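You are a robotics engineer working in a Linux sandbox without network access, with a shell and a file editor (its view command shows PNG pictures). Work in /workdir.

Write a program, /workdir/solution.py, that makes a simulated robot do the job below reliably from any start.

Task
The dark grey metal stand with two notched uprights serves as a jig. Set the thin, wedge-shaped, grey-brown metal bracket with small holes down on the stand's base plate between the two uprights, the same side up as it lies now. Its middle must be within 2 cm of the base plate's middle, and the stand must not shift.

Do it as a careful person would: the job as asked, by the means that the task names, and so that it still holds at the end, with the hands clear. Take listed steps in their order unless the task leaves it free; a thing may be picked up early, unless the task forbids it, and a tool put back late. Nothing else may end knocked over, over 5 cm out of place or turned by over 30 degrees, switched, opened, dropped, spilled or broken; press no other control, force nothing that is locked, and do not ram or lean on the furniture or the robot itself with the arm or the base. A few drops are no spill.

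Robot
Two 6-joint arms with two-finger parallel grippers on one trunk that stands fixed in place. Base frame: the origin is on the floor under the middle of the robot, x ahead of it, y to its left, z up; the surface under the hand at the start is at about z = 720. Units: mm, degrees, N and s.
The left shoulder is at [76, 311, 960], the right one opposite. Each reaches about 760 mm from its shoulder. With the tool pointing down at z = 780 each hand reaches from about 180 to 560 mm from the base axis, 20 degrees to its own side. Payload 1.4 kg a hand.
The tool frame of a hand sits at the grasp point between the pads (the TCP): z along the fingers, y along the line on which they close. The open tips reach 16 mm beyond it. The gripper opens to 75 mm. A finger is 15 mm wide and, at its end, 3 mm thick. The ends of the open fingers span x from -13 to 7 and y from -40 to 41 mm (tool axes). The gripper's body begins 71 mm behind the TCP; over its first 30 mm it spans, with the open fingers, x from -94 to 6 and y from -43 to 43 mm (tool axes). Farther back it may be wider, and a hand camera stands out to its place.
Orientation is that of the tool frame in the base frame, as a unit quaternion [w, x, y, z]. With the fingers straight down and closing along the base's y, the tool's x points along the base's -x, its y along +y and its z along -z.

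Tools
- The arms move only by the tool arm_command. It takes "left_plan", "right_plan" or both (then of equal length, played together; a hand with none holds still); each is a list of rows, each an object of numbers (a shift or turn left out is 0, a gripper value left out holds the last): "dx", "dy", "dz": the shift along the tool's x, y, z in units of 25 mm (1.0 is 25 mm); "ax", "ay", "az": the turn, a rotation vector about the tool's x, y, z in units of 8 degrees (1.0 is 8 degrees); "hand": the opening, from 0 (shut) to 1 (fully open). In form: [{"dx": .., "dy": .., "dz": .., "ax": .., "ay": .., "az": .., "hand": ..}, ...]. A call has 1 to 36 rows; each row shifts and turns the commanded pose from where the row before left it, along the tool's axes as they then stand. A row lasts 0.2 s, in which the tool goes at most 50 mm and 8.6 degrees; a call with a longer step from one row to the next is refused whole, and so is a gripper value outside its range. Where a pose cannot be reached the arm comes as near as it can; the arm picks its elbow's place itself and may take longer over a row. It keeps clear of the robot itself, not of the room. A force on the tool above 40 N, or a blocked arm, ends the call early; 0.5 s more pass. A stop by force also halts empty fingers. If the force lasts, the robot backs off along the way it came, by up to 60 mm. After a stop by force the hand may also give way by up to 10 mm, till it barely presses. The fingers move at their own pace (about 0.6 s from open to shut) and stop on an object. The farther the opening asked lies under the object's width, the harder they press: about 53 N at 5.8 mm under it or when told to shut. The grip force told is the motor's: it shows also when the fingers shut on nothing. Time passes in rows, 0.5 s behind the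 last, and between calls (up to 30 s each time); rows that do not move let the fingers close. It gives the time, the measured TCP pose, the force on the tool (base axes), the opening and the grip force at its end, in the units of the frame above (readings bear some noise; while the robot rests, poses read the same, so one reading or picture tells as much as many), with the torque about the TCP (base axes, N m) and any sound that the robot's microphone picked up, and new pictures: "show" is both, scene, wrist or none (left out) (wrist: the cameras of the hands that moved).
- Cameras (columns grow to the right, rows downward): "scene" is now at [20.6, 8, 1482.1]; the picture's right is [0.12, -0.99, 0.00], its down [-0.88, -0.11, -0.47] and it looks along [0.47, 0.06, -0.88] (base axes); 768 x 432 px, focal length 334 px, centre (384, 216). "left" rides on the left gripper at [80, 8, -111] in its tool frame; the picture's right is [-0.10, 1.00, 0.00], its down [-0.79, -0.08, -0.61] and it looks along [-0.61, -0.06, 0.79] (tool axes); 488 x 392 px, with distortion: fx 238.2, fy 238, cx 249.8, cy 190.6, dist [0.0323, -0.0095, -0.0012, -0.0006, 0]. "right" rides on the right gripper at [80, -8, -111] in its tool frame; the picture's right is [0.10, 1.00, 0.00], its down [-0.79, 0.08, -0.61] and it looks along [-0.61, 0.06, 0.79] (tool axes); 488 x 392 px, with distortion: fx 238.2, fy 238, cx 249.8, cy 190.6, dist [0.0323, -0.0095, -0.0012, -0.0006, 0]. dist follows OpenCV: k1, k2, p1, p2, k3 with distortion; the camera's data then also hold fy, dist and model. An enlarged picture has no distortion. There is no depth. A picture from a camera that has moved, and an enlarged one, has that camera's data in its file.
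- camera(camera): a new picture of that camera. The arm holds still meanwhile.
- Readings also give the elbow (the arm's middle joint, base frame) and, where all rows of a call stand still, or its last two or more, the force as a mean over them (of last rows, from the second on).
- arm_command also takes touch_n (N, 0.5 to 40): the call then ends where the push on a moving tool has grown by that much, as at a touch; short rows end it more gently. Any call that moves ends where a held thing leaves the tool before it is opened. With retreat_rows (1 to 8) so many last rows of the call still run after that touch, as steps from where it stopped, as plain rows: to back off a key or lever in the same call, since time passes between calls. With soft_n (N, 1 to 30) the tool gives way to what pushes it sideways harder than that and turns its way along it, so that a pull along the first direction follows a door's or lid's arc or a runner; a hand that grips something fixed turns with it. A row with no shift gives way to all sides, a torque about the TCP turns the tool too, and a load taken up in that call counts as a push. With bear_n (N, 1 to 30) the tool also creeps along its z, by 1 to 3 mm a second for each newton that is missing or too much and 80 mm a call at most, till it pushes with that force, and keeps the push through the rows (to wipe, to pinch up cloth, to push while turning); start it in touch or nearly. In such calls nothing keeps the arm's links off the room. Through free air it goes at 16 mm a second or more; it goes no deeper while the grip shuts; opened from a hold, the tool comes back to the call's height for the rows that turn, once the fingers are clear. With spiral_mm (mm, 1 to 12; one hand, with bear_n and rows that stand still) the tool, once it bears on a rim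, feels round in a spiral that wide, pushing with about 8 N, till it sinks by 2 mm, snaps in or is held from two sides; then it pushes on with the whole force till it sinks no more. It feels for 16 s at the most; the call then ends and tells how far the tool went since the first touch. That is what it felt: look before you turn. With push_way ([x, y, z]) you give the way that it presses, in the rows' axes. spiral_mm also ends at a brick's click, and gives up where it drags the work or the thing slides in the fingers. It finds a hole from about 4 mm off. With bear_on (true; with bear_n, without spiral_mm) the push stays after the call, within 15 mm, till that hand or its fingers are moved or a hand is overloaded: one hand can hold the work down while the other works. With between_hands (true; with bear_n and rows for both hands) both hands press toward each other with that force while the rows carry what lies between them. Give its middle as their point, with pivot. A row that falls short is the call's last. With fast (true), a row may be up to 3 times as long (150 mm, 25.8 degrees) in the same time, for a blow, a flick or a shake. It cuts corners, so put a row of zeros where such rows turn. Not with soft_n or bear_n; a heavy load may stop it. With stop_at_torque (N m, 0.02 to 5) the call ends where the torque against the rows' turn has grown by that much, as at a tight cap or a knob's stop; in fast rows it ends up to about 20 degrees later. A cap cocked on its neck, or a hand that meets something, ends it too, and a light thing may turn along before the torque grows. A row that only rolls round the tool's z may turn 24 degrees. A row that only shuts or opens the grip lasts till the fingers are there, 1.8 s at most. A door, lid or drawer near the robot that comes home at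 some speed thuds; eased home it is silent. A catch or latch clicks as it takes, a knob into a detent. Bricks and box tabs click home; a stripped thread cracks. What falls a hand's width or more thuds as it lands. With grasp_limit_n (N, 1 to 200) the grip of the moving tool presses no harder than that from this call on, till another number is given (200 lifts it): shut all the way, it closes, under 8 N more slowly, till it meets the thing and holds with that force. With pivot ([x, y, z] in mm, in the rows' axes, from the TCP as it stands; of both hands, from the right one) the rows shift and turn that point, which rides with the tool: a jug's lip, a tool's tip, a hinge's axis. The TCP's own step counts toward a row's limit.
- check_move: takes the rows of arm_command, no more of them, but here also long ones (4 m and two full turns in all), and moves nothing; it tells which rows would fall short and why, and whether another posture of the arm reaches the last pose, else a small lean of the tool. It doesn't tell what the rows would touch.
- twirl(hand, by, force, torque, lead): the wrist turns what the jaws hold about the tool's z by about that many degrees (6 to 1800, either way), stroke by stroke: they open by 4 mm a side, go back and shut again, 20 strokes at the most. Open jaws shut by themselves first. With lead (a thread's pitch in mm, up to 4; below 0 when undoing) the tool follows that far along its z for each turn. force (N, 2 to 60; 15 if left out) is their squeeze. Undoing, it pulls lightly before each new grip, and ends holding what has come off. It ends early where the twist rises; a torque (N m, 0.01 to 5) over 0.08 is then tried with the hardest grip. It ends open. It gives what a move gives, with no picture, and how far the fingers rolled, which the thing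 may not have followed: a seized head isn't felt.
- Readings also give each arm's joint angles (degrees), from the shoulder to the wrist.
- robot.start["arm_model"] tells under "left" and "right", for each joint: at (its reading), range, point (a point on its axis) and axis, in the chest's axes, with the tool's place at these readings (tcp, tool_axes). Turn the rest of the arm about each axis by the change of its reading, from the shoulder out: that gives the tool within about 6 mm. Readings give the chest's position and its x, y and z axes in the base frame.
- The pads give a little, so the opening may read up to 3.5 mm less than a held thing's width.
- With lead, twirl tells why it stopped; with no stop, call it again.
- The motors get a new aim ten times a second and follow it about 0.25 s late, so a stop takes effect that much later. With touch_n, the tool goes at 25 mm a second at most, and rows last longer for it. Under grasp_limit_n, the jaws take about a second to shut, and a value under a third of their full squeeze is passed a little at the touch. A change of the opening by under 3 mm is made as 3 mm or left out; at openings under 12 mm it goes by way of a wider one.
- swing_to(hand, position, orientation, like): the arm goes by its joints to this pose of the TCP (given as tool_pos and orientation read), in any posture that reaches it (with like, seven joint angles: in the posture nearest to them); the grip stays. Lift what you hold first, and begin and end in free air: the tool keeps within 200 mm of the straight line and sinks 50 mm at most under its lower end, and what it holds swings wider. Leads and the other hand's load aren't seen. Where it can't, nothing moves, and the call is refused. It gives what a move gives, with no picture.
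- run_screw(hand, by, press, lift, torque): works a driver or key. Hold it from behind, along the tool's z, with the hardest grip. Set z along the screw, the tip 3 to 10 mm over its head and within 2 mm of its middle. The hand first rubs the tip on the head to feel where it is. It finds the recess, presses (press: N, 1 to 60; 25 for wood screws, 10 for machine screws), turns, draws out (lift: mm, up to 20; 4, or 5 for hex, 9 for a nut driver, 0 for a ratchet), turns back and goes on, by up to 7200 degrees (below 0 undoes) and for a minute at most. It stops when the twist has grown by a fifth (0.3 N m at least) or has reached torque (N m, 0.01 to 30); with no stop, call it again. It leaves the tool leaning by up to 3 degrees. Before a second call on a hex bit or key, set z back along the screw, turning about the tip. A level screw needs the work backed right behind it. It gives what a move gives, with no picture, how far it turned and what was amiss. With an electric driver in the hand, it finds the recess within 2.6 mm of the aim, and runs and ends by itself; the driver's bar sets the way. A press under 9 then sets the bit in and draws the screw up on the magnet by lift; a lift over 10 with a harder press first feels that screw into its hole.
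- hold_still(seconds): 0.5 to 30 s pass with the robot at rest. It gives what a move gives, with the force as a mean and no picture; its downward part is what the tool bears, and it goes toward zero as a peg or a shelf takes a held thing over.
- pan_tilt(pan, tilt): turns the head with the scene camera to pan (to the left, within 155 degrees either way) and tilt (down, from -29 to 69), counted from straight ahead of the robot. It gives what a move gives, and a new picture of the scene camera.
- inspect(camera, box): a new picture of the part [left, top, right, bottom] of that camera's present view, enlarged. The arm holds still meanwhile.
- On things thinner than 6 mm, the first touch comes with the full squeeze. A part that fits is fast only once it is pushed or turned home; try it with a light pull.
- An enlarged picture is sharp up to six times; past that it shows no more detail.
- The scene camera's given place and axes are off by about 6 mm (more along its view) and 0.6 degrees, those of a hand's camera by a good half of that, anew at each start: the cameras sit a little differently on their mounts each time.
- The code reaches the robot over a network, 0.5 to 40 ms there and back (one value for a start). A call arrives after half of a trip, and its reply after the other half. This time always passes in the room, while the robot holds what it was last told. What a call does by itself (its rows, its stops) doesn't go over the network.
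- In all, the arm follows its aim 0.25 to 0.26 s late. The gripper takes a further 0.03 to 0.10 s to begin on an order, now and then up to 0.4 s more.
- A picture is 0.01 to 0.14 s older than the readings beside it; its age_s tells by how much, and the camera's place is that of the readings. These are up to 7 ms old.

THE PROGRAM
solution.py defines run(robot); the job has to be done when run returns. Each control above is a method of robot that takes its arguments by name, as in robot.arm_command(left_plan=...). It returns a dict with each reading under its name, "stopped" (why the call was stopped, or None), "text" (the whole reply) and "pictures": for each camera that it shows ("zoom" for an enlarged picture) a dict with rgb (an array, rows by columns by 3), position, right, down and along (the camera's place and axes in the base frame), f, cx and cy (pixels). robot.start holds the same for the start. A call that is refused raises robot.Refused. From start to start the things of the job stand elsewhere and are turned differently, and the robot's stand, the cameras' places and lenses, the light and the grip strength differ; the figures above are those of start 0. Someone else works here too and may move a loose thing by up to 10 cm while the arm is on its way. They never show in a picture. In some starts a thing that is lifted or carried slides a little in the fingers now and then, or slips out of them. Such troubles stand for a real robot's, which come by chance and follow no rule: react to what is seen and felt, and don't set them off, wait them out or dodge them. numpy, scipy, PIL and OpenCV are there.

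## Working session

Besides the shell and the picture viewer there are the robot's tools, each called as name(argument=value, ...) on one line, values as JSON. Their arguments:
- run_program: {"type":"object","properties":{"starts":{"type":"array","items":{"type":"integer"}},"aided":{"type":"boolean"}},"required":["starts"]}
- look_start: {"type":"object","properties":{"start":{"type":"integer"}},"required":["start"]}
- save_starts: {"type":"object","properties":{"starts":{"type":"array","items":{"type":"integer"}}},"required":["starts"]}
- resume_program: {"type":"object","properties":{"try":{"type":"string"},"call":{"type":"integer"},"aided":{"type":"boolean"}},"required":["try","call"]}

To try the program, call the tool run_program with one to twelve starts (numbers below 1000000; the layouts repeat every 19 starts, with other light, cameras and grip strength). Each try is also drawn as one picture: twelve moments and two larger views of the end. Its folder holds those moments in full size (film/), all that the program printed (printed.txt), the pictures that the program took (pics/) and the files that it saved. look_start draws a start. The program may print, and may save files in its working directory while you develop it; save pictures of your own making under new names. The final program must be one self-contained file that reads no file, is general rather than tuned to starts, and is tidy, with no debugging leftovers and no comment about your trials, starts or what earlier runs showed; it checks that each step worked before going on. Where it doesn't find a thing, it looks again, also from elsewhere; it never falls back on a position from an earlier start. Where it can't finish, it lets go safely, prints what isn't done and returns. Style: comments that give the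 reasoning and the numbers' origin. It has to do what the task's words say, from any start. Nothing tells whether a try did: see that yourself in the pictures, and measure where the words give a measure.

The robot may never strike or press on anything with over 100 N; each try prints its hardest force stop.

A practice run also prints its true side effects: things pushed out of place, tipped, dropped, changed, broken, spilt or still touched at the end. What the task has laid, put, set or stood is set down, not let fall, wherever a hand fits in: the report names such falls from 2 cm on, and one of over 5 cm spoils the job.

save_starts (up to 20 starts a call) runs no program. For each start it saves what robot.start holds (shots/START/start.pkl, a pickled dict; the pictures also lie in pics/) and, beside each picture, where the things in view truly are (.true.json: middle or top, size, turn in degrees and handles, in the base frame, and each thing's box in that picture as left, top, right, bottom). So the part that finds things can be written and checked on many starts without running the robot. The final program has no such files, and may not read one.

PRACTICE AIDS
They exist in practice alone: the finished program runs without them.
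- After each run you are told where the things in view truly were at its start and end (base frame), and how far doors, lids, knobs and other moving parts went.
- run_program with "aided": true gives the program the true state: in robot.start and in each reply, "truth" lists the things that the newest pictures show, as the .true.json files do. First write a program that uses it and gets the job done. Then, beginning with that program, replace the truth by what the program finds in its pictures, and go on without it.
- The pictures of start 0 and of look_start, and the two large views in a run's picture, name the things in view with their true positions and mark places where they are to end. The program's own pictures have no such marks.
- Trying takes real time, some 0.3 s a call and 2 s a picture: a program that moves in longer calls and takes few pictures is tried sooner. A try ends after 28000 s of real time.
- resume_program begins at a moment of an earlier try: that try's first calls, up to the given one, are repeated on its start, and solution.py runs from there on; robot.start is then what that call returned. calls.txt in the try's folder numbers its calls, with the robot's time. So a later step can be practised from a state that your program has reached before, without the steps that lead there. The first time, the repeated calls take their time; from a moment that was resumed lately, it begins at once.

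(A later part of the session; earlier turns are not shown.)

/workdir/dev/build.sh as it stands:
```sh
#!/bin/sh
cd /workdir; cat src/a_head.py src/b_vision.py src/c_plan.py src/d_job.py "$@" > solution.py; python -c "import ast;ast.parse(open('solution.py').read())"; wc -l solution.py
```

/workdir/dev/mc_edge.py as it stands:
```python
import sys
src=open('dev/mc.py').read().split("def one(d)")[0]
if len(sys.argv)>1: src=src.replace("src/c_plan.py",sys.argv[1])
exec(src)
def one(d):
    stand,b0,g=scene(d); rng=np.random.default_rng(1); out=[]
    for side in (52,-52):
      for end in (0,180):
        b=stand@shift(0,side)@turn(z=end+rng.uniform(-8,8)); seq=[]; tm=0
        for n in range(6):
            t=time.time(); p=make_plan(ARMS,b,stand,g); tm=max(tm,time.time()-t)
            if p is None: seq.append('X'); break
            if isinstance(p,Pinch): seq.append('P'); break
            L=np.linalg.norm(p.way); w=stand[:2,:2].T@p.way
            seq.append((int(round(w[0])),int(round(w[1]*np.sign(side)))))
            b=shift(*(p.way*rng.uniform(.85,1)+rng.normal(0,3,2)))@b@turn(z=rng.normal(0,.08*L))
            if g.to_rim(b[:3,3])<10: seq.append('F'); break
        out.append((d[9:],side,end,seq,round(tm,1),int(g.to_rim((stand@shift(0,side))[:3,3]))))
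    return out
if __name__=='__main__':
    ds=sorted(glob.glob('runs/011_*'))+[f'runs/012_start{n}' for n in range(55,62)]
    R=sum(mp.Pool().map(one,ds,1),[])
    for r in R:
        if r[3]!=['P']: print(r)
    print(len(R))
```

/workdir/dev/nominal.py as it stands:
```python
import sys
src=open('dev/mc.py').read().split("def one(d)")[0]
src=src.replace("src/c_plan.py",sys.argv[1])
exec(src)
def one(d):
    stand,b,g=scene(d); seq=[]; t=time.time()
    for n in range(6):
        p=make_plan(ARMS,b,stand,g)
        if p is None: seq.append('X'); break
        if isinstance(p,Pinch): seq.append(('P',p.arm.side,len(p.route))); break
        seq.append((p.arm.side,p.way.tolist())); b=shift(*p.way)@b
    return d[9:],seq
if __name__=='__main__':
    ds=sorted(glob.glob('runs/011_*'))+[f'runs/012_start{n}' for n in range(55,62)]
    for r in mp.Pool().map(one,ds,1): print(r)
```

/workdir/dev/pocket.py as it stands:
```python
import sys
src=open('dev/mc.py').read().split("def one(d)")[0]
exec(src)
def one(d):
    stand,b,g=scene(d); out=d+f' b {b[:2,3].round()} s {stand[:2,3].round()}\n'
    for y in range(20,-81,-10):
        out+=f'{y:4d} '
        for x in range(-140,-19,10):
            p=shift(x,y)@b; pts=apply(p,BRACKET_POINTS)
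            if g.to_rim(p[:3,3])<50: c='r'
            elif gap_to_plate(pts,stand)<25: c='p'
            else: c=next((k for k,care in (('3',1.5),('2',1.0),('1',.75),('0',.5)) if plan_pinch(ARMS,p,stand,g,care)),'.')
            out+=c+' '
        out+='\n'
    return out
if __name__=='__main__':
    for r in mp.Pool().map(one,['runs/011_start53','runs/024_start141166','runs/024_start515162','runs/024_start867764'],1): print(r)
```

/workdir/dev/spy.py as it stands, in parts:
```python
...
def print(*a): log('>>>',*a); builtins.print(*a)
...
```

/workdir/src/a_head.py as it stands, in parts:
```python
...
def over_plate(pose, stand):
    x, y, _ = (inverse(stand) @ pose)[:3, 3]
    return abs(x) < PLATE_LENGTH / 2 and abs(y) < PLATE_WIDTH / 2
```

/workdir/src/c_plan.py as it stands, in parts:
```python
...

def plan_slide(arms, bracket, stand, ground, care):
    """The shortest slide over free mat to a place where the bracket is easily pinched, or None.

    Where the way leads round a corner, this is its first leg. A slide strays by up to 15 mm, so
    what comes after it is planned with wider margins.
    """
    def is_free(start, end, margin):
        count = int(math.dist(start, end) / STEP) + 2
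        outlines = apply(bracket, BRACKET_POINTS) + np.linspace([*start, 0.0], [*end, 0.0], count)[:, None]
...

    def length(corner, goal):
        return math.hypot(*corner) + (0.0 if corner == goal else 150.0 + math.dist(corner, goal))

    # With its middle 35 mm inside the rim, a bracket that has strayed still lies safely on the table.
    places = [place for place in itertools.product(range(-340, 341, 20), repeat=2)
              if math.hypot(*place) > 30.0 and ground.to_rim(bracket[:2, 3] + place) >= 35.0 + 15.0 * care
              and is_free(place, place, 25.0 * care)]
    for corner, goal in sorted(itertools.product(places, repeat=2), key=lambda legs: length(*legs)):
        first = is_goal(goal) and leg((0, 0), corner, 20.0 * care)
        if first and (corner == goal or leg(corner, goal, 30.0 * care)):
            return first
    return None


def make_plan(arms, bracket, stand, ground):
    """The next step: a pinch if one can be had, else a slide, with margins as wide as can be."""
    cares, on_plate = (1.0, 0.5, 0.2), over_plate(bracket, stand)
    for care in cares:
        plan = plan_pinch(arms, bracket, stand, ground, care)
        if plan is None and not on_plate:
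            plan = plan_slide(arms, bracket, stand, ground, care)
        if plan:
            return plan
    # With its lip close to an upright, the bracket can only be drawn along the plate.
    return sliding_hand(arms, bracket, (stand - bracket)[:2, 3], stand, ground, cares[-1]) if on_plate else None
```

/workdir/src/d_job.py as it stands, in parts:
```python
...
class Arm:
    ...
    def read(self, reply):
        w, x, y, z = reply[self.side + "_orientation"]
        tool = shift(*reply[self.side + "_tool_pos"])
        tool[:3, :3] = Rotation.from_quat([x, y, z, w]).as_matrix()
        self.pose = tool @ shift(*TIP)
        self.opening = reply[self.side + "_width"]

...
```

```bash
cd /workdir && cp src/c_plan.py old/c_plan_run024.py && cp src/d_job.py old/d_job_run024.py && python - <<'EOF'
def edit(f,pairs):
    s=open(f).read()
    for a,b in pairs:
        assert s.count(a)==1,a
        s=s.replace(a,b)
    open(f,'w').write(s)
edit('src/c_plan.py',[('def plan_slide(arms, bracket, stand, ground, care):','def plan_slide(arms, bracket, stand, ground, care, may_turn):'),
('''    for corner, goal in sorted(itertools.product(places, repeat=2), key=lambda legs: length(*legs)):
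''','''    ways = itertools.product(places, repeat=2) if may_turn else zip(places, places)
    for corner, goal in sorted(ways, key=lambda legs: length(*legs)):
'''),
('''    cares, on_plate = (1.0, 0.5, 0.2), over_plate(bracket, stand)
    for care in cares:
''','''    on_plate = over_plate(bracket, stand)
    # Each slide may stray, so one with half the margins is safer than several that lead round a corner.
    for care, may_turn in ((1.0, False), (0.5, False), (1.0, True), (0.5, True), (0.2, True)):
'''),
('plan = plan_slide(arms, bracket, stand, ground, care)','plan = plan_slide(arms, bracket, stand, ground, care, may_turn)'),
('stand, ground, cares[-1]) if on_plate else None','stand, ground, care) if on_plate else None')])
EOF
python dev/nominal.py src/c_plan.py > /tmp/n_d.txt; echo DIFF; diff /tmp/n_a.txt /tmp/n_d.txt
sed "s#ds=sorted.*#ds=sorted(glob.glob('runs/024_*')+glob.glob('runs/021_*'))#" dev/nominal.py > dev/nominal2.py; python dev/nominal2.py src/c_plan.py
time python dev/mc.py 20 30 > /tmp/mc.txt; grep -A40 Counter /tmp/mc.txt
```

```text
DIFF
('start310300', [('left', [-20, -80]), ('P', 'right', 3)])
('start318251', [('left', [-60, -180]), ('P', 'right', 3)])
('start36298', [('P', 'right', 3)])
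('start446617', [('left', [-40, -80]), ('P', 'right', 3)])
('start579984', [('left', [-40, 0]), ('P', 'right', 4)])
('start660181', [('P', 'right', 3)])
('start775808', [('left', [-120, -100]), ('P', 'right', 4)])
('start812085', [('P', 'right', 3)])
('start859925', [('P', 'right', 4)])
('start921486', [('P', 'right', 3)])
('start923839', [('left', [-60, -60]), ('P', 'right', 4)])
('start966407', [('P', 'right', 3)])
('start127160', [('left', [0, -160]), ('P', 'right', 3)])
('start141166', [('left', [20, -140]), ('right', [-20, -60]), ('P', 'right', 3)])
('start228134', [('left', [-140, -40]), ('P', 'right', 4)])
('start310655', [('P', 'right', 3)])
('start318251', [('left', [-60, -180]), ('P', 'right', 3)])
('start474297', [('left', [-120, -120]), ('P', 'right', 4)])
('start515162', [('left', [20, -140]), ('right', [-20, -80]), ('P', 'right', 3)])
('start633301', [('left', [0, -160]), ('P', 'right', 3)])
('start677264', [('left', [-40, 0]), ('P', 'right', 4)])
('start714854', [('right', [-60, 40]), ('P', 'right', 4)])
('start76020', [('left', [-40, -140]), ('P', 'right', 3)])
('start867764', [('left', [20, -140]), ('right', [-20, -60]), ('P', 'right', 3)])
Counter({(False, 'sP'): 144, (False, 'P'): 92, (True, 'P'): 44, (False, 'ssP'): 39, (True, 'sP'): 39, (True, 'ssP'): 7, (False, 'ssssP'): 5, (False, 'sssP'): 4, (True, 'sssP'): 3, (True, 'ssssP'): 1, (False, 'sssssP'): 1, (True, 'X'): 1})
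max time [12.2, 13.8, 13.9, 15.6, 19.5]
('start60', True, 'X', 10.8, [605.0, 117.0], -135, [656.0, -121.0], [605.0, 117.0], -135)
real	5m17.309s
user	6m50.107s
sys	0m0.734s
```

```bash
cd /workdir && python dev/mc_edge.py | grep -v -E "\[\(-?14, 4[23]\), 'P'\]"
```

```text
('start43', 52, 180, [(28, 28), (113, 28), 'P'], 2.2, 214)
('start44', 52, 180, [(142, 27), (42, -15), 'P'], 16.5, 260)
('start45', -52, 0, ['X'], 19.7, 23)
('start46', -52, 0, ['X'], 17.5, 14)
('start48', -52, 0, ['X'], 16.5, 46)
('start49', 52, 180, [(155, 15), (28, 28), 'P'], 22.6, 274)
('start50', -52, 0, ['X'], 16.8, 46)
('start51', -52, 0, [(28, 28), 'P'], 2.0, 74)
('start53', -52, 0, [(127, 13), (57, 0), 'P'], 17.1, 58)
('start54', 52, 180, ['X'], 28.1, 270)
('start55', 52, 180, [(28, 28), 'P'], 2.7, 235)
('start56', 52, 180, [(28, 28), (-42, 14), 'P'], 3.6, 207)
('start58', -52, 0, ['X'], 17.0, 41)
('start59', -52, 0, ['X'], 18.3, 41)
('start60', 52, 180, [(99, 43), (71, -14), 'P'], 3.0, 196)
('start61', -52, 0, [(-113, 28), (-71, -14), 'P'], 2.3, 69)
76
```

```bash
cd /workdir && sed -e 's/<50: c/<38: c/' -e "s/<25: c='p'/<5: c='p'/" -e "s/(('3',1.5),('2',1.0),('1',.75),('0',.5))/(('4',1.5),('3',1.0),('2',.75),('1',.5),('0',.3))/" -e "s/out+=c+' '/out+=(c+'\/%02d\/%02d'%(g.to_rim(p[:3,3]),min(99,gap_to_plate(pts,stand))) if c not in 'rp' else c).ljust(8)/" -e 's/range(20,-81,-10)/range(0,-81,-10)/' -e 's/range(-140,-19,10)/range(-120,-19,10)/' dev/pocket.py > dev/pocket2.py; python dev/pocket2.py
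```

```text
runs/011_start53 b [627.  94.] s [497. -97.]
   0 r       r       r       r       r       r       r       r       r       ./44/59 ./51/67 
 -10 r       r       r       r       r       r       r       r       ./44/45 ./51/52 ./58/60 
 -20 r       r       r       r       r       r       r       ./44/32 ./51/38 ./58/45 ./65/52 
 -30 r       r       r       r       r       r       1/44/29 ./51/25 ./58/31 ./65/38 ./72/45 
 -40 r       r       r       r       r       1/44/25 2/51/22 0/58/18 ./65/24 ./72/31 ./79/38 
 -50 r       r       r       r       0/44/22 0/51/18 1/58/15 1/65/10 ./72/17 ./79/24 ./86/31 
 -60 r       r       r       ./44/19 ./51/15 0/58/11 0/65/08 p       1/79/10 ./86/17 ./93/24 
 -70 r       ./38/19 ./44/14 ./51/12 ./58/08 p       p       p       p       0/93/10 ./100/17
 -80 ./39/14 ./46/12 ./52/07 ./58/05 p       p       p       p       p       p       ./107/10

runs/024_start141166 b [630.  99.] s [502. -92.]
   0 r       r       r       r       r       r       r       r       r       ./43/60 ./50/67 
 -10 r       r       r       r       r       r       r       r       ./43/45 ./50/53 ./57/60 
 -20 r       r       r       r       r       r       r       ./43/32 ./50/38 ./57/45 ./64/53 
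 -30 r       r       r       r       r       r       ./43/29 ./50/25 ./57/31 ./64/38 ./71/46 
 -40 r       r       r       r       r       1/43/25 1/50/22 ./57/18 ./64/24 ./71/31 ./78/38 
 -50 r       r       r       r       0/44/22 0/51/18 1/57/15 0/64/11 ./71/17 ./78/24 ./85/31 
 -60 r       r       r       ./44/20 ./51/15 0/58/11 0/65/08 p       ./78/10 ./85/17 ./92/24 
 -70 r       r       ./44/15 ./51/13 ./58/08 p       p       p       p       ./92/10 ./99/17 
 -80 r       ./44/12 ./51/08 ./58/05 p       p       p       p       p       p       ./106/10

runs/024_start515162 b [631. 102.] s [501. -89.]
   0 r       r       r       r       r       r       r       r       r       ./44/60 ./51/67 
 -10 r       r       r       r       r       r       r       r       ./44/46 ./51/53 ./58/60 
 -20 r       r       r       r       r       r       r       ./44/32 ./51/39 ./58/46 ./65/53 
 -30 r       r       r       r       r       1/39/33 ./45/29 ./51/25 ./58/32 ./65/39 ./72/46 
 -40 r       r       r       r       0/39/29 1/46/26 0/53/22 ./59/18 ./65/25 ./72/32 ./79/39 
 -50 r       r       r       ./39/26 0/46/22 0/53/19 1/60/15 0/67/11 ./73/18 ./79/25 ./86/32 
 -60 r       r       ./39/22 ./46/19 ./53/15 0/60/12 0/67/08 p       ./81/11 ./87/18 ./93/25 
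 -70 r       ./39/19 ./46/14 ./53/12 ./60/08 ./67/05 p       p       p       ./95/11 ./101/18
 -80 ./39/15 ./46/12 ./53/07 ./60/05 p       p       p       p       p       p       ./109/11

runs/024_start867764 b [634. 103.] s [507. -89.]
   0 r       r       r       r       r       r       r       r       ./39/53 ./46/60 ./53/67 
 -10 r       r       r       r       r       r       r       ./39/39 ./46/46 ./53/53 ./60/60 
 -20 r       r       r       r       r       r       ./39/37 ./46/32 ./53/39 ./60/46 ./67/53 
 -30 r       r       r       r       r       0/39/33 ./46/30 ./53/25 ./60/32 ./67/39 ./74/46 
 -40 r       r       r       r       0/39/30 1/46/26 ./53/23 ./60/18 ./67/25 ./74/32 ./81/39 
 -50 r       r       r       ./39/27 0/46/23 0/53/19 1/60/16 ./67/11 ./74/17 ./81/25 ./88/32 
 -60 r       r       ./39/23 ./46/20 ./53/16 ./60/12 0/67/09 p       ./81/10 ./88/17 ./95/24 
 -70 r       ./39/20 ./46/16 ./53/13 ./60/09 ./67/05 p       p       p       ./95/10 ./102/17
 -80 ./39/16 ./46/13 ./53/09 ./60/06 p       p       p       p       p       p       ./109/10
```

```bash
cd /workdir && cp old/c_plan_run024.py src/c_plan.py && dev/build.sh && awk 'length>120' solution.py | wc -l; python - <<'EOF'
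import random
random.seed(11)
for res in ([15,1,15,1,15,1,15,12,15,3,15,0],[2,3,4,5,6,7,8,9,10,11,13,14],[16,17,18,0,1,12,15,2,9,11,5,7]):
    print([19*random.randrange(10,52000)+r for r in res])
EOF
```

```text
948 solution.py
0
[563498, 697206, 972948, 579995, 562814, 632530, 731591, 236657, 230124, 637605, 592606, 784491]
[764676, 987585, 232013, 117387, 556269, 377974, 176746, 113097, 670957, 863656, 790204, 52340]
[741624, 493485, 564261, 814435, 920266, 766681, 809662, 196291, 776102, 18878, 658108, 78838]
```

run_program(starts=[563498,697206,972948,579995,562814,632530,731591,236657,230124,637605,592606,784491])

```text
start 563498: the program ran to its end; ended at 137 s after 120 calls; force stops 0; side effects: none; picture: runs/025_start563498/film.png
truly, at the start (base frame, mm): bent shield plate middle [628.0, 93.0, 722.0], turned -135.0 degrees; soldering iron rest middle [501.0, -97.0, 753.0], turned -45.0 degrees; solder sucker plunger middle [553.0, -331.0, 730.0], slid to -0.0 (shut 0.0, open 36.0); blue solder sucker middle [631.0, -253.0, 730.0], turned -135.0 degrees; red meter probe middle [493.0, -413.0, 727.0], turned -135.0 degrees; black meter probe middle [521.0, -441.0, 727.0], turned -135.0 degrees
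truly, at the end (base frame, mm): bent shield plate middle [500.0, -103.0, 730.0], turned -134.0 degrees; soldering iron rest middle [501.0, -97.0, 753.0], turned -45.0 degrees; red meter probe middle [493.0, -413.0, 727.0], turned -135.0 degrees; black meter probe middle [521.0, -441.0, 727.0], turned -135.0 degrees; solder sucker plunger middle [553.0, -331.0, 730.0], slid to -0.0 (shut 0.0, open 36.0); red test lead middle [544.0, -507.0, 725.0]; blue solder sucker middle [631.0, -253.0, 730.0], turned -135.0 degrees
truly, parts that move: solder sucker plunger slides from 0 (shut) to 36 (open) mm: -0 at the start, -0 to -0 on the way, -0 at the end; solder sucker release button slides from 0 (shut) to 3 (open) mm: -0 at the start, -0 to -0 on the way, -0 at the end; red strip switch turns from -12 (shut) to 12 (open) degrees: -12 at the start, -12 to -12 on the way, -12 at the end; multimeter dial turns from 0 (shut) to 180 (open) degrees: 0 at the start, 0 to 0 on the way, 0 at the end
Looking again: the bracket lies 14 mm from where it was thought to be.
Done: the bracket lies on the base plate, 4 mm from its middle.

start 697206: the program ran to its end; ended at 80 s after 83 calls; force stops 0; side effects: none; picture: runs/025_start697206/film.png
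truly, at the start (base frame, mm): bent shield plate middle [657.0, 114.0, 722.0], turned -135.0 degrees; soldering iron rest middle [361.0, -144.0, 753.0], turned -45.0 degrees; solder sucker release button middle [518.0, -295.0, 743.0], slid to -0.0 (shut 0.0, open 3.0); solder sucker plunger middle [482.0, -331.0, 730.0], slid to -0.0 (shut 0.0, open 36.0); blue solder sucker middle [560.0, -253.0, 730.0], turned -135.0 degrees; red meter probe middle [422.0, -413.0, 727.0], turned -135.0 degrees; small flux brush middle [655.0, -132.0, 724.0], turned -133.0 degrees; block battery middle [643.0, -276.0, 744.0], turned -125.0 degrees; black meter probe middle [450.0, -441.0, 727.0], turned -135.0 degrees; flux tin lid middle [693.0, -170.0, 739.0], turned -135.0 degrees; tin of flux paste middle [693.0, -170.0, 730.0], turned -135.0 degrees; multimeter dial middle [643.0, -402.0, 757.0], turned to 0.0 degrees (shut 0.0, open 180.0); red test lead middle [473.0, -507.0, 725.0]; teal multimeter middle [651.0, -410.0, 741.0], turned -135.0 degrees; reel of solder wire middle [741.0, -300.0, 737.0], turned -135.0 degrees; black test lead middle [509.0, -525.0, 724.0]
truly, at the end (base frame, mm): bent shield plate middle [361.0, -141.0, 730.0], turned -134.0 degrees; soldering iron rest middle [361.0, -144.0, 753.0], turned -45.0 degrees; red meter probe middle [422.0, -413.0, 727.0], turned -135.0 degrees; black meter probe middle [450.0, -441.0, 727.0], turned -135.0 degrees; solder sucker plunger middle [482.0, -331.0, 730.0], slid to -0.0 (shut 0.0, open 36.0); red test lead middle [473.0, -507.0, 725.0]; blue solder sucker middle [560.0, -253.0, 730.0], turned -135.0 degrees; black test lead middle [509.0, -525.0, 724.0]; multimeter dial middle [643.0, -402.0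, 757.0], turned to 0.0 degrees (shut 0.0, open 180.0)
truly, parts that move: solder sucker release button slides from 0 (shut) to 3 (open) mm: -0 at the start, -0 to -0 on the way, -0 at the end; solder sucker plunger slides from 0 (shut) to 36 (open) mm: -0 at the start, -0 to -0 on the way, -0 at the end; multimeter dial turns from 0 (shut) to 180 (open) degrees: 0 at the start, 0 to 0 on the way, 0 at the end; red strip switch turns from -12 (shut) to 12 (open) degrees: -12 at the start, -12 to -12 on the way, -12 at the end
Looking again: the bracket is not in the fingers.
Done: the bracket lies on the base plate, 6 mm from its middle.

start 972948: the program ran to its end; ended at 347 s after 292 calls; force stops 0; side effects: none; picture: runs/025_start972948/film.png
truly, at the start (base frame, mm): bent shield plate middle [628.0, 93.0, 722.0], turned -135.0 degrees; soldering iron rest middle [501.0, -98.0, 753.0], turned -45.0 degrees; solder sucker release button middle [589.0, -295.0, 743.0], slid to -0.0 (shut 0.0, open 3.0); blue solder sucker middle [630.0, -253.0, 730.0], turned -135.0 degrees; red meter probe middle [493.0, -413.0, 727.0], turned -135.0 degrees; black meter probe middle [521.0, -441.0, 727.0], turned -135.0 degrees; block battery middle [714.0, -276.0, 744.0], turned -125.0 degrees; small flux brush middle [726.0, -132.0, 724.0], turned -133.0 degrees; flux tin lid middle [764.0, -170.0, 739.0], turned -135.0 degrees; red test lead middle [544.0, -507.0, 725.0]; tin of flux paste middle [764.0, -170.0, 730.0], turned -135.0 degrees
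truly, at the end (base frame, mm): bent shield plate middle [701.0, -48.0, 722.0], turned -113.0 degrees; soldering iron rest middle [501.0, -98.0, 753.0], turned -45.0 degrees; red meter probe middle [493.0, -413.0, 727.0], turned -135.0 degrees; black meter probe middle [521.0, -441.0, 727.0], turned -135.0 degrees; red test lead middle [544.0, -507.0, 725.0]; blue solder sucker middle [630.0, -253.0, 730.0], turned -135.0 degrees
truly, parts that move: solder sucker release button slides from 0 (shut) to 3 (open) mm: -0 at the start, -0 to -0 on the way, -0 at the end; solder sucker plunger slides from 0 (shut) to 36 (open) mm: -0 at the start, -0 to -0 on the way, -0 at the end; red strip switch turns from -12 (shut) to 12 (open) degrees: -12 at the start, -12 to -12 on the way, -12 at the end; multimeter dial turns from 0 (shut) to 180 (open) degrees: 0 at the start, 0 to 0 on the way, 0 at the end
Looking again: the bracket lies 14 mm from where it was thought to be.
Not done: the bracket is not on the middle of the base plate; it still lies 208 mm from there.

start 579995: the program ran to its end; ended at 72 s after 68 calls; force stops 0; side effects: none; picture: runs/025_start579995/film.png
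truly, at the start (base frame, mm): bent shield plate middle [657.0, 114.0, 722.0], turned -135.0 degrees; soldering iron rest middle [361.0, -144.0, 753.0], turned -45.0 degrees; solder sucker plunger middle [482.0, -331.0, 730.0], slid to -0.0 (shut 0.0, open 36.0); blue solder sucker middle [560.0, -253.0, 730.0], turned -135.0 degrees; red meter probe middle [422.0, -413.0, 727.0], turned -135.0 degrees; black meter probe middle [450.0, -441.0, 727.0], turned -135.0 degrees
truly, at the end (base frame, mm): bent shield plate middle [361.0, -143.0, 730.0], turned -133.0 degrees; soldering iron rest middle [361.0, -144.0, 753.0], turned -45.0 degrees; red meter probe middle [422.0, -413.0, 727.0], turned -135.0 degrees; black meter probe middle [450.0, -441.0, 727.0], turned -135.0 degrees; solder sucker plunger middle [482.0, -331.0, 730.0], slid to -0.0 (shut 0.0, open 36.0); red test lead middle [473.0, -507.0, 725.0]; blue solder sucker middle [560.0, -253.0, 730.0], turned -135.0 degrees; black test lead middle [509.0, -524.0, 724.0]; multimeter dial middle [643.0, -402.0, 757.0], turned to 0.0 degrees (shut 0.0, open 180.0)
truly, parts that move: solder sucker plunger slides from 0 (shut) to 36 (open) mm: -0 at the start, -0 to -0 on the way, -0 at the end; multimeter dial turns from 0 (shut) to 180 (open) degrees: 0 at the start, 0 to 0 on the way, 0 at the end; solder sucker release button slides from 0 (shut) to 3 (open) mm: -0 at the start, -0 to -0 on the way, -0 at the end; red strip switch turns from -12 (shut) to 12 (open) degrees: -12 at the start, -12 to -12 on the way, -12 at the end
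Looking again: the bracket lies 17 mm from where it was thought to be.
Done: the bracket lies on the base plate, 4 mm from its middle.

start 562814: the program ran to its end; ended at 172 s after 138 calls; force stops 0; side effects: none; picture: runs/025_start562814/film.png
truly, at the start (base frame, mm): bent shield plate middle [628.0, 93.0, 722.0], turned -135.0 degrees; soldering iron rest middle [501.0, -98.0, 753.0], turned -45.0 degrees; solder sucker plunger middle [553.0, -331.0, 730.0], slid to -0.0 (shut 0.0, open 36.0); red meter probe middle [493.0, -413.0, 727.0], turned -135.0 degrees; blue solder sucker middle [630.0, -253.0, 730.0], turned -135.0 degrees; black meter probe middle [521.0, -441.0, 727.0], turned -135.0 degrees; block battery middle [714.0, -276.0, 744.0], turned -125.0 degrees; red test lead middle [544.0, -507.0, 725.0]; small flux brush middle [726.0, -132.0, 724.0], turned -133.0 degrees
truly, at the end (base frame, mm): bent shield plate middle [496.0, -99.0, 730.0], turned -134.0 degrees; soldering iron rest middle [501.0, -98.0, 753.0], turned -45.0 degrees; red meter probe middle [493.0, -413.0, 727.0], turned -135.0 degrees; black meter probe middle [521.0, -441.0, 727.0], turned -135.0 degrees; solder sucker plunger middle [553.0, -331.0, 730.0], slid to -0.0 (shut 0.0, open 36.0); red test lead middle [544.0, -507.0, 725.0]; blue solder sucker middle [630.0, -253.0, 730.0], turned -135.0 degrees
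truly, parts that move: solder sucker plunger slides from 0 (shut) to 36 (open) mm: -0 at the start, -0 to -0 on the way, -0 at the end; solder sucker release button slides from 0 (shut) to 3 (open) mm: -0 at the start, -0 to -0 on the way, -0 at the end; multimeter dial turns from 0 (shut) to 180 (open) degrees: 0 at the start, 0 to 0 on the way, 0 at the end; red strip switch turns from -12 (shut) to 12 (open) degrees: -12 at the start, -12 to -12 on the way, -12 at the end
Looking again: the bracket lies 20 mm from where it was thought to be.
Done: the bracket lies on the base plate, 2 mm from its middle.

start 632530: the program ran to its end; ended at 93 s after 92 calls; force stops 0; side effects: none; picture: runs/025_start632530/film.png
truly, at the start (base frame, mm): bent shield plate middle [657.0, 114.0, 722.0], turned -135.0 degrees; soldering iron rest middle [361.0, -144.0, 753.0], turned -45.0 degrees; solder sucker plunger middle [482.0, -331.0, 730.0], slid to -0.0 (shut 0.0, open 36.0); blue solder sucker middle [560.0, -253.0, 730.0], turned -135.0 degrees; red meter probe middle [422.0, -413.0, 727.0], turned -135.0 degrees; black meter probe middle [450.0, -441.0, 727.0], turned -135.0 degrees; block battery middle [643.0, -276.0, 744.0], turned -125.0 degrees; small flux brush middle [655.0, -132.0, 724.0], turned -133.0 degrees
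truly, at the end (base frame, mm): bent shield plate middle [361.0, -144.0, 730.0], turned -133.0 degrees; soldering iron rest middle [361.0, -144.0, 753.0], turned -45.0 degrees; red meter probe middle [422.0, -413.0, 727.0], turned -135.0 degrees; black meter probe middle [450.0, -441.0, 727.0], turned -135.0 degrees; solder sucker plunger middle [482.0, -331.0, 730.0], slid to -0.0 (shut 0.0, open 36.0); red test lead middle [473.0, -507.0, 725.0]; blue solder sucker middle [560.0, -253.0, 730.0], turned -135.0 degrees; black test lead middle [509.0, -525.0, 724.0]
truly, parts that move: solder sucker plunger slides from 0 (shut) to 36 (open) mm: -0 at the start, -0 to -0 on the way, -0 at the end; multimeter dial turns from 0 (shut) to 180 (open) degrees: 0 at the start, 0 to 0 on the way, 0 at the end; solder sucker release button slides from 0 (shut) to 3 (open) mm: -0 at the start, -0 to -0 on the way, -0 at the end; red strip switch turns from -12 (shut) to 12 (open) degrees: -12 at the start, -12 to -12 on the way, -12 at the end
Looking again: the bracket lies 17 mm from where it was thought to be.
Done: the bracket lies on the base plate, 4 mm from its middle.

start 731591: the program ran to its end; ended at 101 s after 90 calls; force stops 0; side effects: none; picture: runs/025_start731591/film.png
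truly, at the start (base frame, mm): bent shield plate middle [628.0, 93.0, 722.0], turned -135.0 degrees; soldering iron rest middle [501.0, -97.0, 753.0], turned -45.0 degrees; solder sucker plunger middle [553.0, -331.0, 730.0], slid to -0.0 (shut 0.0, open 36.0); solder sucker release button middle [589.0, -295.0, 743.0], slid to -0.0 (shut 0.0, open 3.0); red meter probe middle [493.0, -413.0, 727.0], turned -135.0 degrees; blue solder sucker middle [631.0, -253.0, 730.0], turned -135.0 degrees
truly, at the end (base frame, mm): bent shield plate middle [501.0, -98.0, 730.0], turned -134.0 degrees; soldering iron rest middle [501.0, -97.0, 753.0], turned -45.0 degrees; red meter probe middle [493.0, -413.0, 727.0], turned -135.0 degrees; black meter probe middle [521.0, -441.0, 727.0], turned -135.0 degrees; solder sucker plunger middle [553.0, -331.0, 730.0], slid to -0.0 (shut 0.0, open 36.0); red test lead middle [544.0, -507.0, 725.0]; blue solder sucker middle [631.0, -253.0, 730.0], turned -135.0 degrees
truly, parts that move: solder sucker plunger slides from 0 (shut) to 36 (open) mm: -0 at the start, -0 to -0 on the way, -0 at the end; solder sucker release button slides from 0 (shut) to 3 (open) mm: -0 at the start, -0 to -0 on the way, -0 at the end; red strip switch turns from -12 (shut) to 12 (open) degrees: -12 at the start, -12 to -12 on the way, -12 at the end; multimeter dial turns from 0 (shut) to 180 (open) degrees: 0 at the start, 0 to 0 on the way, 0 at the end
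Done: the bracket lies on the base plate, 3 mm from its middle.

start 236657: the program ran to its end; ended at 56 s after 57 calls; force stops 0; side effects: none; picture: runs/025_start236657/film.png
truly, at the start (base frame, mm): bent shield plate middle [600.0, 97.0, 722.0], turned -135.0 degrees; soldering iron rest middle [387.0, -124.0, 753.0], turned -45.0 degrees; solder sucker plunger middle [518.0, -295.0, 730.0], slid to -0.0 (shut 0.0, open 36.0); blue solder sucker middle [595.0, -218.0, 730.0], turned -135.0 degrees; red meter probe middle [457.0, -378.0, 727.0], turned -135.0 degrees; black meter probe middle [485.0, -406.0, 727.0], turned -135.0 degrees; block battery middle [679.0, -240.0, 744.0], turned -125.0 degrees; small flux brush middle [690.0, -97.0, 724.0], turned -133.0 degrees; red test lead middle [509.0, -472.0, 725.0]; flux tin lid middle [728.0, -134.0, 739.0], turned -135.0 degrees; multimeter dial middle [678.0, -367.0, 757.0], turned to 0.0 degrees (shut 0.0, open 180.0); tin of flux paste middle [728.0, -134.0, 730.0], turned -135.0 degrees; black test lead middle [545.0, -489.0, 724.0]; teal multimeter middle [686.0, -375.0, 741.0], turned -135.0 degrees
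truly, at the end (base frame, mm): bent shield plate middle [392.0, -119.0, 730.0], turned -132.0 degrees; soldering iron rest middle [387.0, -124.0, 753.0], turned -45.0 degrees; red meter probe middle [457.0, -378.0, 727.0], turned -135.0 degrees; black meter probe middle [485.0, -406.0, 727.0], turned -135.0 degrees; solder sucker plunger middle [518.0, -295.0, 730.0], slid to -0.0 (shut 0.0, open 36.0); red test lead middle [509.0, -472.0, 725.0]; black test lead middle [545.0, -489.0, 724.0]; blue solder sucker middle [595.0, -218.0, 730.0], turned -135.0 degrees
truly, parts that move: solder sucker plunger slides from 0 (shut) to 36 (open) mm: -0 at the start, -0 to -0 on the way, -0 at the end; multimeter dial turns from 0 (shut) to 180 (open) degrees: 0 at the start, 0 to 0 on the way, 0 at the end; solder sucker release button slides from 0 (shut) to 3 (open) mm: -0 at the start, -0 to -0 on the way, -0 at the end; red strip switch turns from -12 (shut) to 12 (open) degrees: -12 at the start, -12 to -12 on the way, -12 at the end
Done: the bracket lies on the base plate, 10 mm from its middle.

start 230124: the program ran to its end; ended at 148 s after 126 calls; force stops 0; side effects: none; picture: runs/025_start230124/film.png
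truly, at the start (base frame, mm): bent shield plate middle [628.0, 93.0, 722.0], turned -135.0 degrees; soldering iron rest middle [501.0, -98.0, 753.0], turned -45.0 degrees; solder sucker release button middle [589.0, -295.0, 743.0], slid to -0.0 (shut 0.0, open 3.0); red meter probe middle [493.0, -413.0, 727.0], turned -135.0 degrees; blue solder sucker middle [630.0, -253.0, 730.0], turned -135.0 degrees; black meter probe middle [521.0, -441.0, 727.0], turned -135.0 degrees; block battery middle [714.0, -276.0, 744.0], turned -125.0 degrees; red test lead middle [544.0, -507.0, 725.0]; small flux brush middle [726.0, -132.0, 724.0], turned -133.0 degrees; multimeter dial middle [713.0, -402.0, 757.0], turned to 0.0 degrees (shut 0.0, open 180.0); flux tin lid middle [764.0, -170.0, 739.0], turned -135.0 degrees; black test lead middle [580.0, -525.0, 724.0]; tin of flux paste middle [764.0, -170.0, 730.0], turned -135.0 degrees
truly, at the end (base frame, mm): bent shield plate middle [498.0, -100.0, 730.0], turned -134.0 degrees; soldering iron rest middle [499.0, -99.0, 753.0], turned -45.0 degrees; red meter probe middle [493.0, -413.0, 727.0], turned -135.0 degrees; black meter probe middle [521.0, -441.0, 727.0], turned -135.0 degrees; solder sucker plunger middle [553.0, -331.0, 730.0], slid to -0.0 (shut 0.0, open 36.0); red test lead middle [544.0, -507.0, 725.0]; blue solder sucker middle [630.0, -253.0, 730.0], turned -135.0 degrees
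truly, parts that move: solder sucker release button slides from 0 (shut) to 3 (open) mm: -0 at the start, -0 to -0 on the way, -0 at the end; multimeter dial turns from 0 (shut) to 180 (open) degrees: 0 at the start, 0 to 0 on the way, 0 at the end; solder sucker plunger slides from 0 (shut) to 36 (open) mm: -0 at the start, -0 to -0 on the way, -0 at the end; red strip switch turns from -12 (shut) to 12 (open) degrees: -12 at the start, -12 to -12 on the way, -12 at the end
Looking again: the bracket lies 16 mm from where it was thought to be.
Done: the bracket lies on the base plate, 2 mm from its middle.

start 637605: the program ran to its end; ended at 57 s after 62 calls; force stops 0; side effects: none; picture: runs/025_start637605/film.png
truly, at the start (base frame, mm): bent shield plate middle [596.0, 111.0, 722.0], turned -135.0 degrees; soldering iron rest middle [598.0, -93.0, 753.0], turned -45.0 degrees; red meter probe middle [528.0, -377.0, 727.0], turned -135.0 degrees
truly, at the end (base frame, mm): bent shield plate middle [593.0, -93.0, 730.0], turned -132.0 degrees; soldering iron rest middle [598.0, -93.0, 753.0], turned -45.0 degrees; red meter probe middle [528.0, -377.0, 727.0], turned -135.0 degrees; black meter probe middle [556.0, -406.0, 727.0], turned -135.0 degrees; solder sucker plunger middle [589.0, -295.0, 730.0], slid to -0.0 (shut 0.0, open 36.0); red test lead middle [580.0, -472.0, 725.0]
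truly, parts that move: solder sucker plunger slides from 0 (shut) to 36 (open) mm: -0 at the start, -0 to -0 on the way, -0 at the end; solder sucker release button slides from 0 (shut) to 3 (open) mm: -0 at the start, -0 to -0 on the way, -0 at the end; multimeter dial turns from 0 (shut) to 180 (open) degrees: 0 at the start, 0 to 0 on the way, 0 at the end
Done: the bracket lies on the base plate, 2 mm from its middle.

start 592606: the program ran to its end; ended at 79 s after 65 calls; force stops 0; side effects: none; picture: runs/025_start592606/film.png
truly, at the start (base frame, mm): bent shield plate middle [628.0, 93.0, 722.0], turned -135.0 degrees; soldering iron rest middle [501.0, -97.0, 753.0], turned -45.0 degrees; solder sucker plunger middle [553.0, -331.0, 730.0], slid to -0.0 (shut 0.0, open 36.0); red meter probe middle [493.0, -413.0, 727.0], turned -135.0 degrees; blue solder sucker middle [631.0, -253.0, 730.0], turned -135.0 degrees
truly, at the end (base frame, mm): bent shield plate middle [503.0, -97.0, 730.0], turned -134.0 degrees; soldering iron rest middle [501.0, -97.0, 753.0], turned -45.0 degrees; red meter probe middle [493.0, -413.0, 727.0], turned -135.0 degrees; black meter probe middle [521.0, -441.0, 727.0], turned -135.0 degrees; solder sucker plunger middle [553.0, -331.0, 730.0], slid to -0.0 (shut 0.0, open 36.0); red test lead middle [544.0, -507.0, 725.0]; blue solder sucker middle [631.0, -253.0, 730.0], turned -135.0 degrees; black test lead middle [580.0, -524.0, 724.0]
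truly, parts that move: solder sucker plunger slides from 0 (shut) to 36 (open) mm: -0 at the start, -0 to -0 on the way, -0 at the end; solder sucker release button slides from 0 (shut) to 3 (open) mm: -0 at the start, -0 to -0 on the way, -0 at the end; multimeter dial turns from 0 (shut) to 180 (open) degrees: 0 at the start, 0 to 0 on the way, 0 at the end
Looking again: the bracket lies 21 mm from where it was thought to be.
Done: the bracket lies on the base plate, 6 mm from its middle.

start 784491: the program ran to its end; ended at 107 s after 106 calls; force stops 0; side effects: none; picture: runs/025_start784491/film.png
truly, at the start (base frame, mm): bent shield plate middle [626.0, 188.0, 722.0], turned -135.0 degrees; soldering iron rest middle [349.0, -160.0, 753.0], turned -45.0 degrees; solder sucker plunger middle [482.0, -260.0, 730.0], slid to -0.0 (shut 0.0, open 36.0); red meter probe middle [422.0, -342.0, 727.0], turned -135.0 degrees; blue solder sucker middle [560.0, -183.0, 730.0], turned -135.0 degrees; black meter probe middle [450.0, -370.0, 727.0], turned -135.0 degrees; red test lead middle [473.0, -437.0, 725.0]; block battery middle [643.0, -205.0, 744.0], turned -125.0 degrees; multimeter dial middle [643.0, -332.0, 757.0], turned to 0.0 degrees (shut 0.0, open 180.0); black test lead middle [509.0, -454.0, 724.0]; small flux brush middle [655.0, -61.0, 724.0], turned -133.0 degrees
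truly, at the end (base frame, mm): bent shield plate middle [352.0, -160.0, 730.0], turned -141.0 degrees; soldering iron rest middle [349.0, -160.0, 753.0], turned -45.0 degrees; red meter probe middle [422.0, -342.0, 727.0], turned -135.0 degrees; black meter probe middle [450.0, -370.0, 727.0], turned -135.0 degrees; solder sucker plunger middle [482.0, -260.0, 730.0], slid to -0.0 (shut 0.0, open 36.0); red test lead middle [473.0, -437.0, 725.0]; black test lead middle [509.0, -454.0, 724.0]; blue solder sucker middle [560.0, -183.0, 730.0], turned -135.0 degrees; multimeter dial middle [643.0, -332.0, 757.0], turned to 0.0 degrees (shut 0.0, open 180.0)
truly, parts that move: solder sucker plunger slides from 0 (shut) to 36 (open) mm: -0 at the start, -0 to -0 on the way, -0 at the end; multimeter dial turns from 0 (shut) to 180 (open) degrees: 0 at the start, 0 to 0 on the way, 0 at the end; solder sucker release button slides from 0 (shut) to 3 (open) mm: -0 at the start, -0 to -0 on the way, -0 at the end; red strip switch turns from -12 (shut) to 12 (open) degrees: -12 at the start, -12 to -12 on the way, -12 at the end
Looking again: the bracket lies 15 mm from where it was thought to be.
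Looking again: the bracket lies 18 mm from where it was thought to be.
Done: the bracket lies on the base plate, 5 mm from its middle.
```

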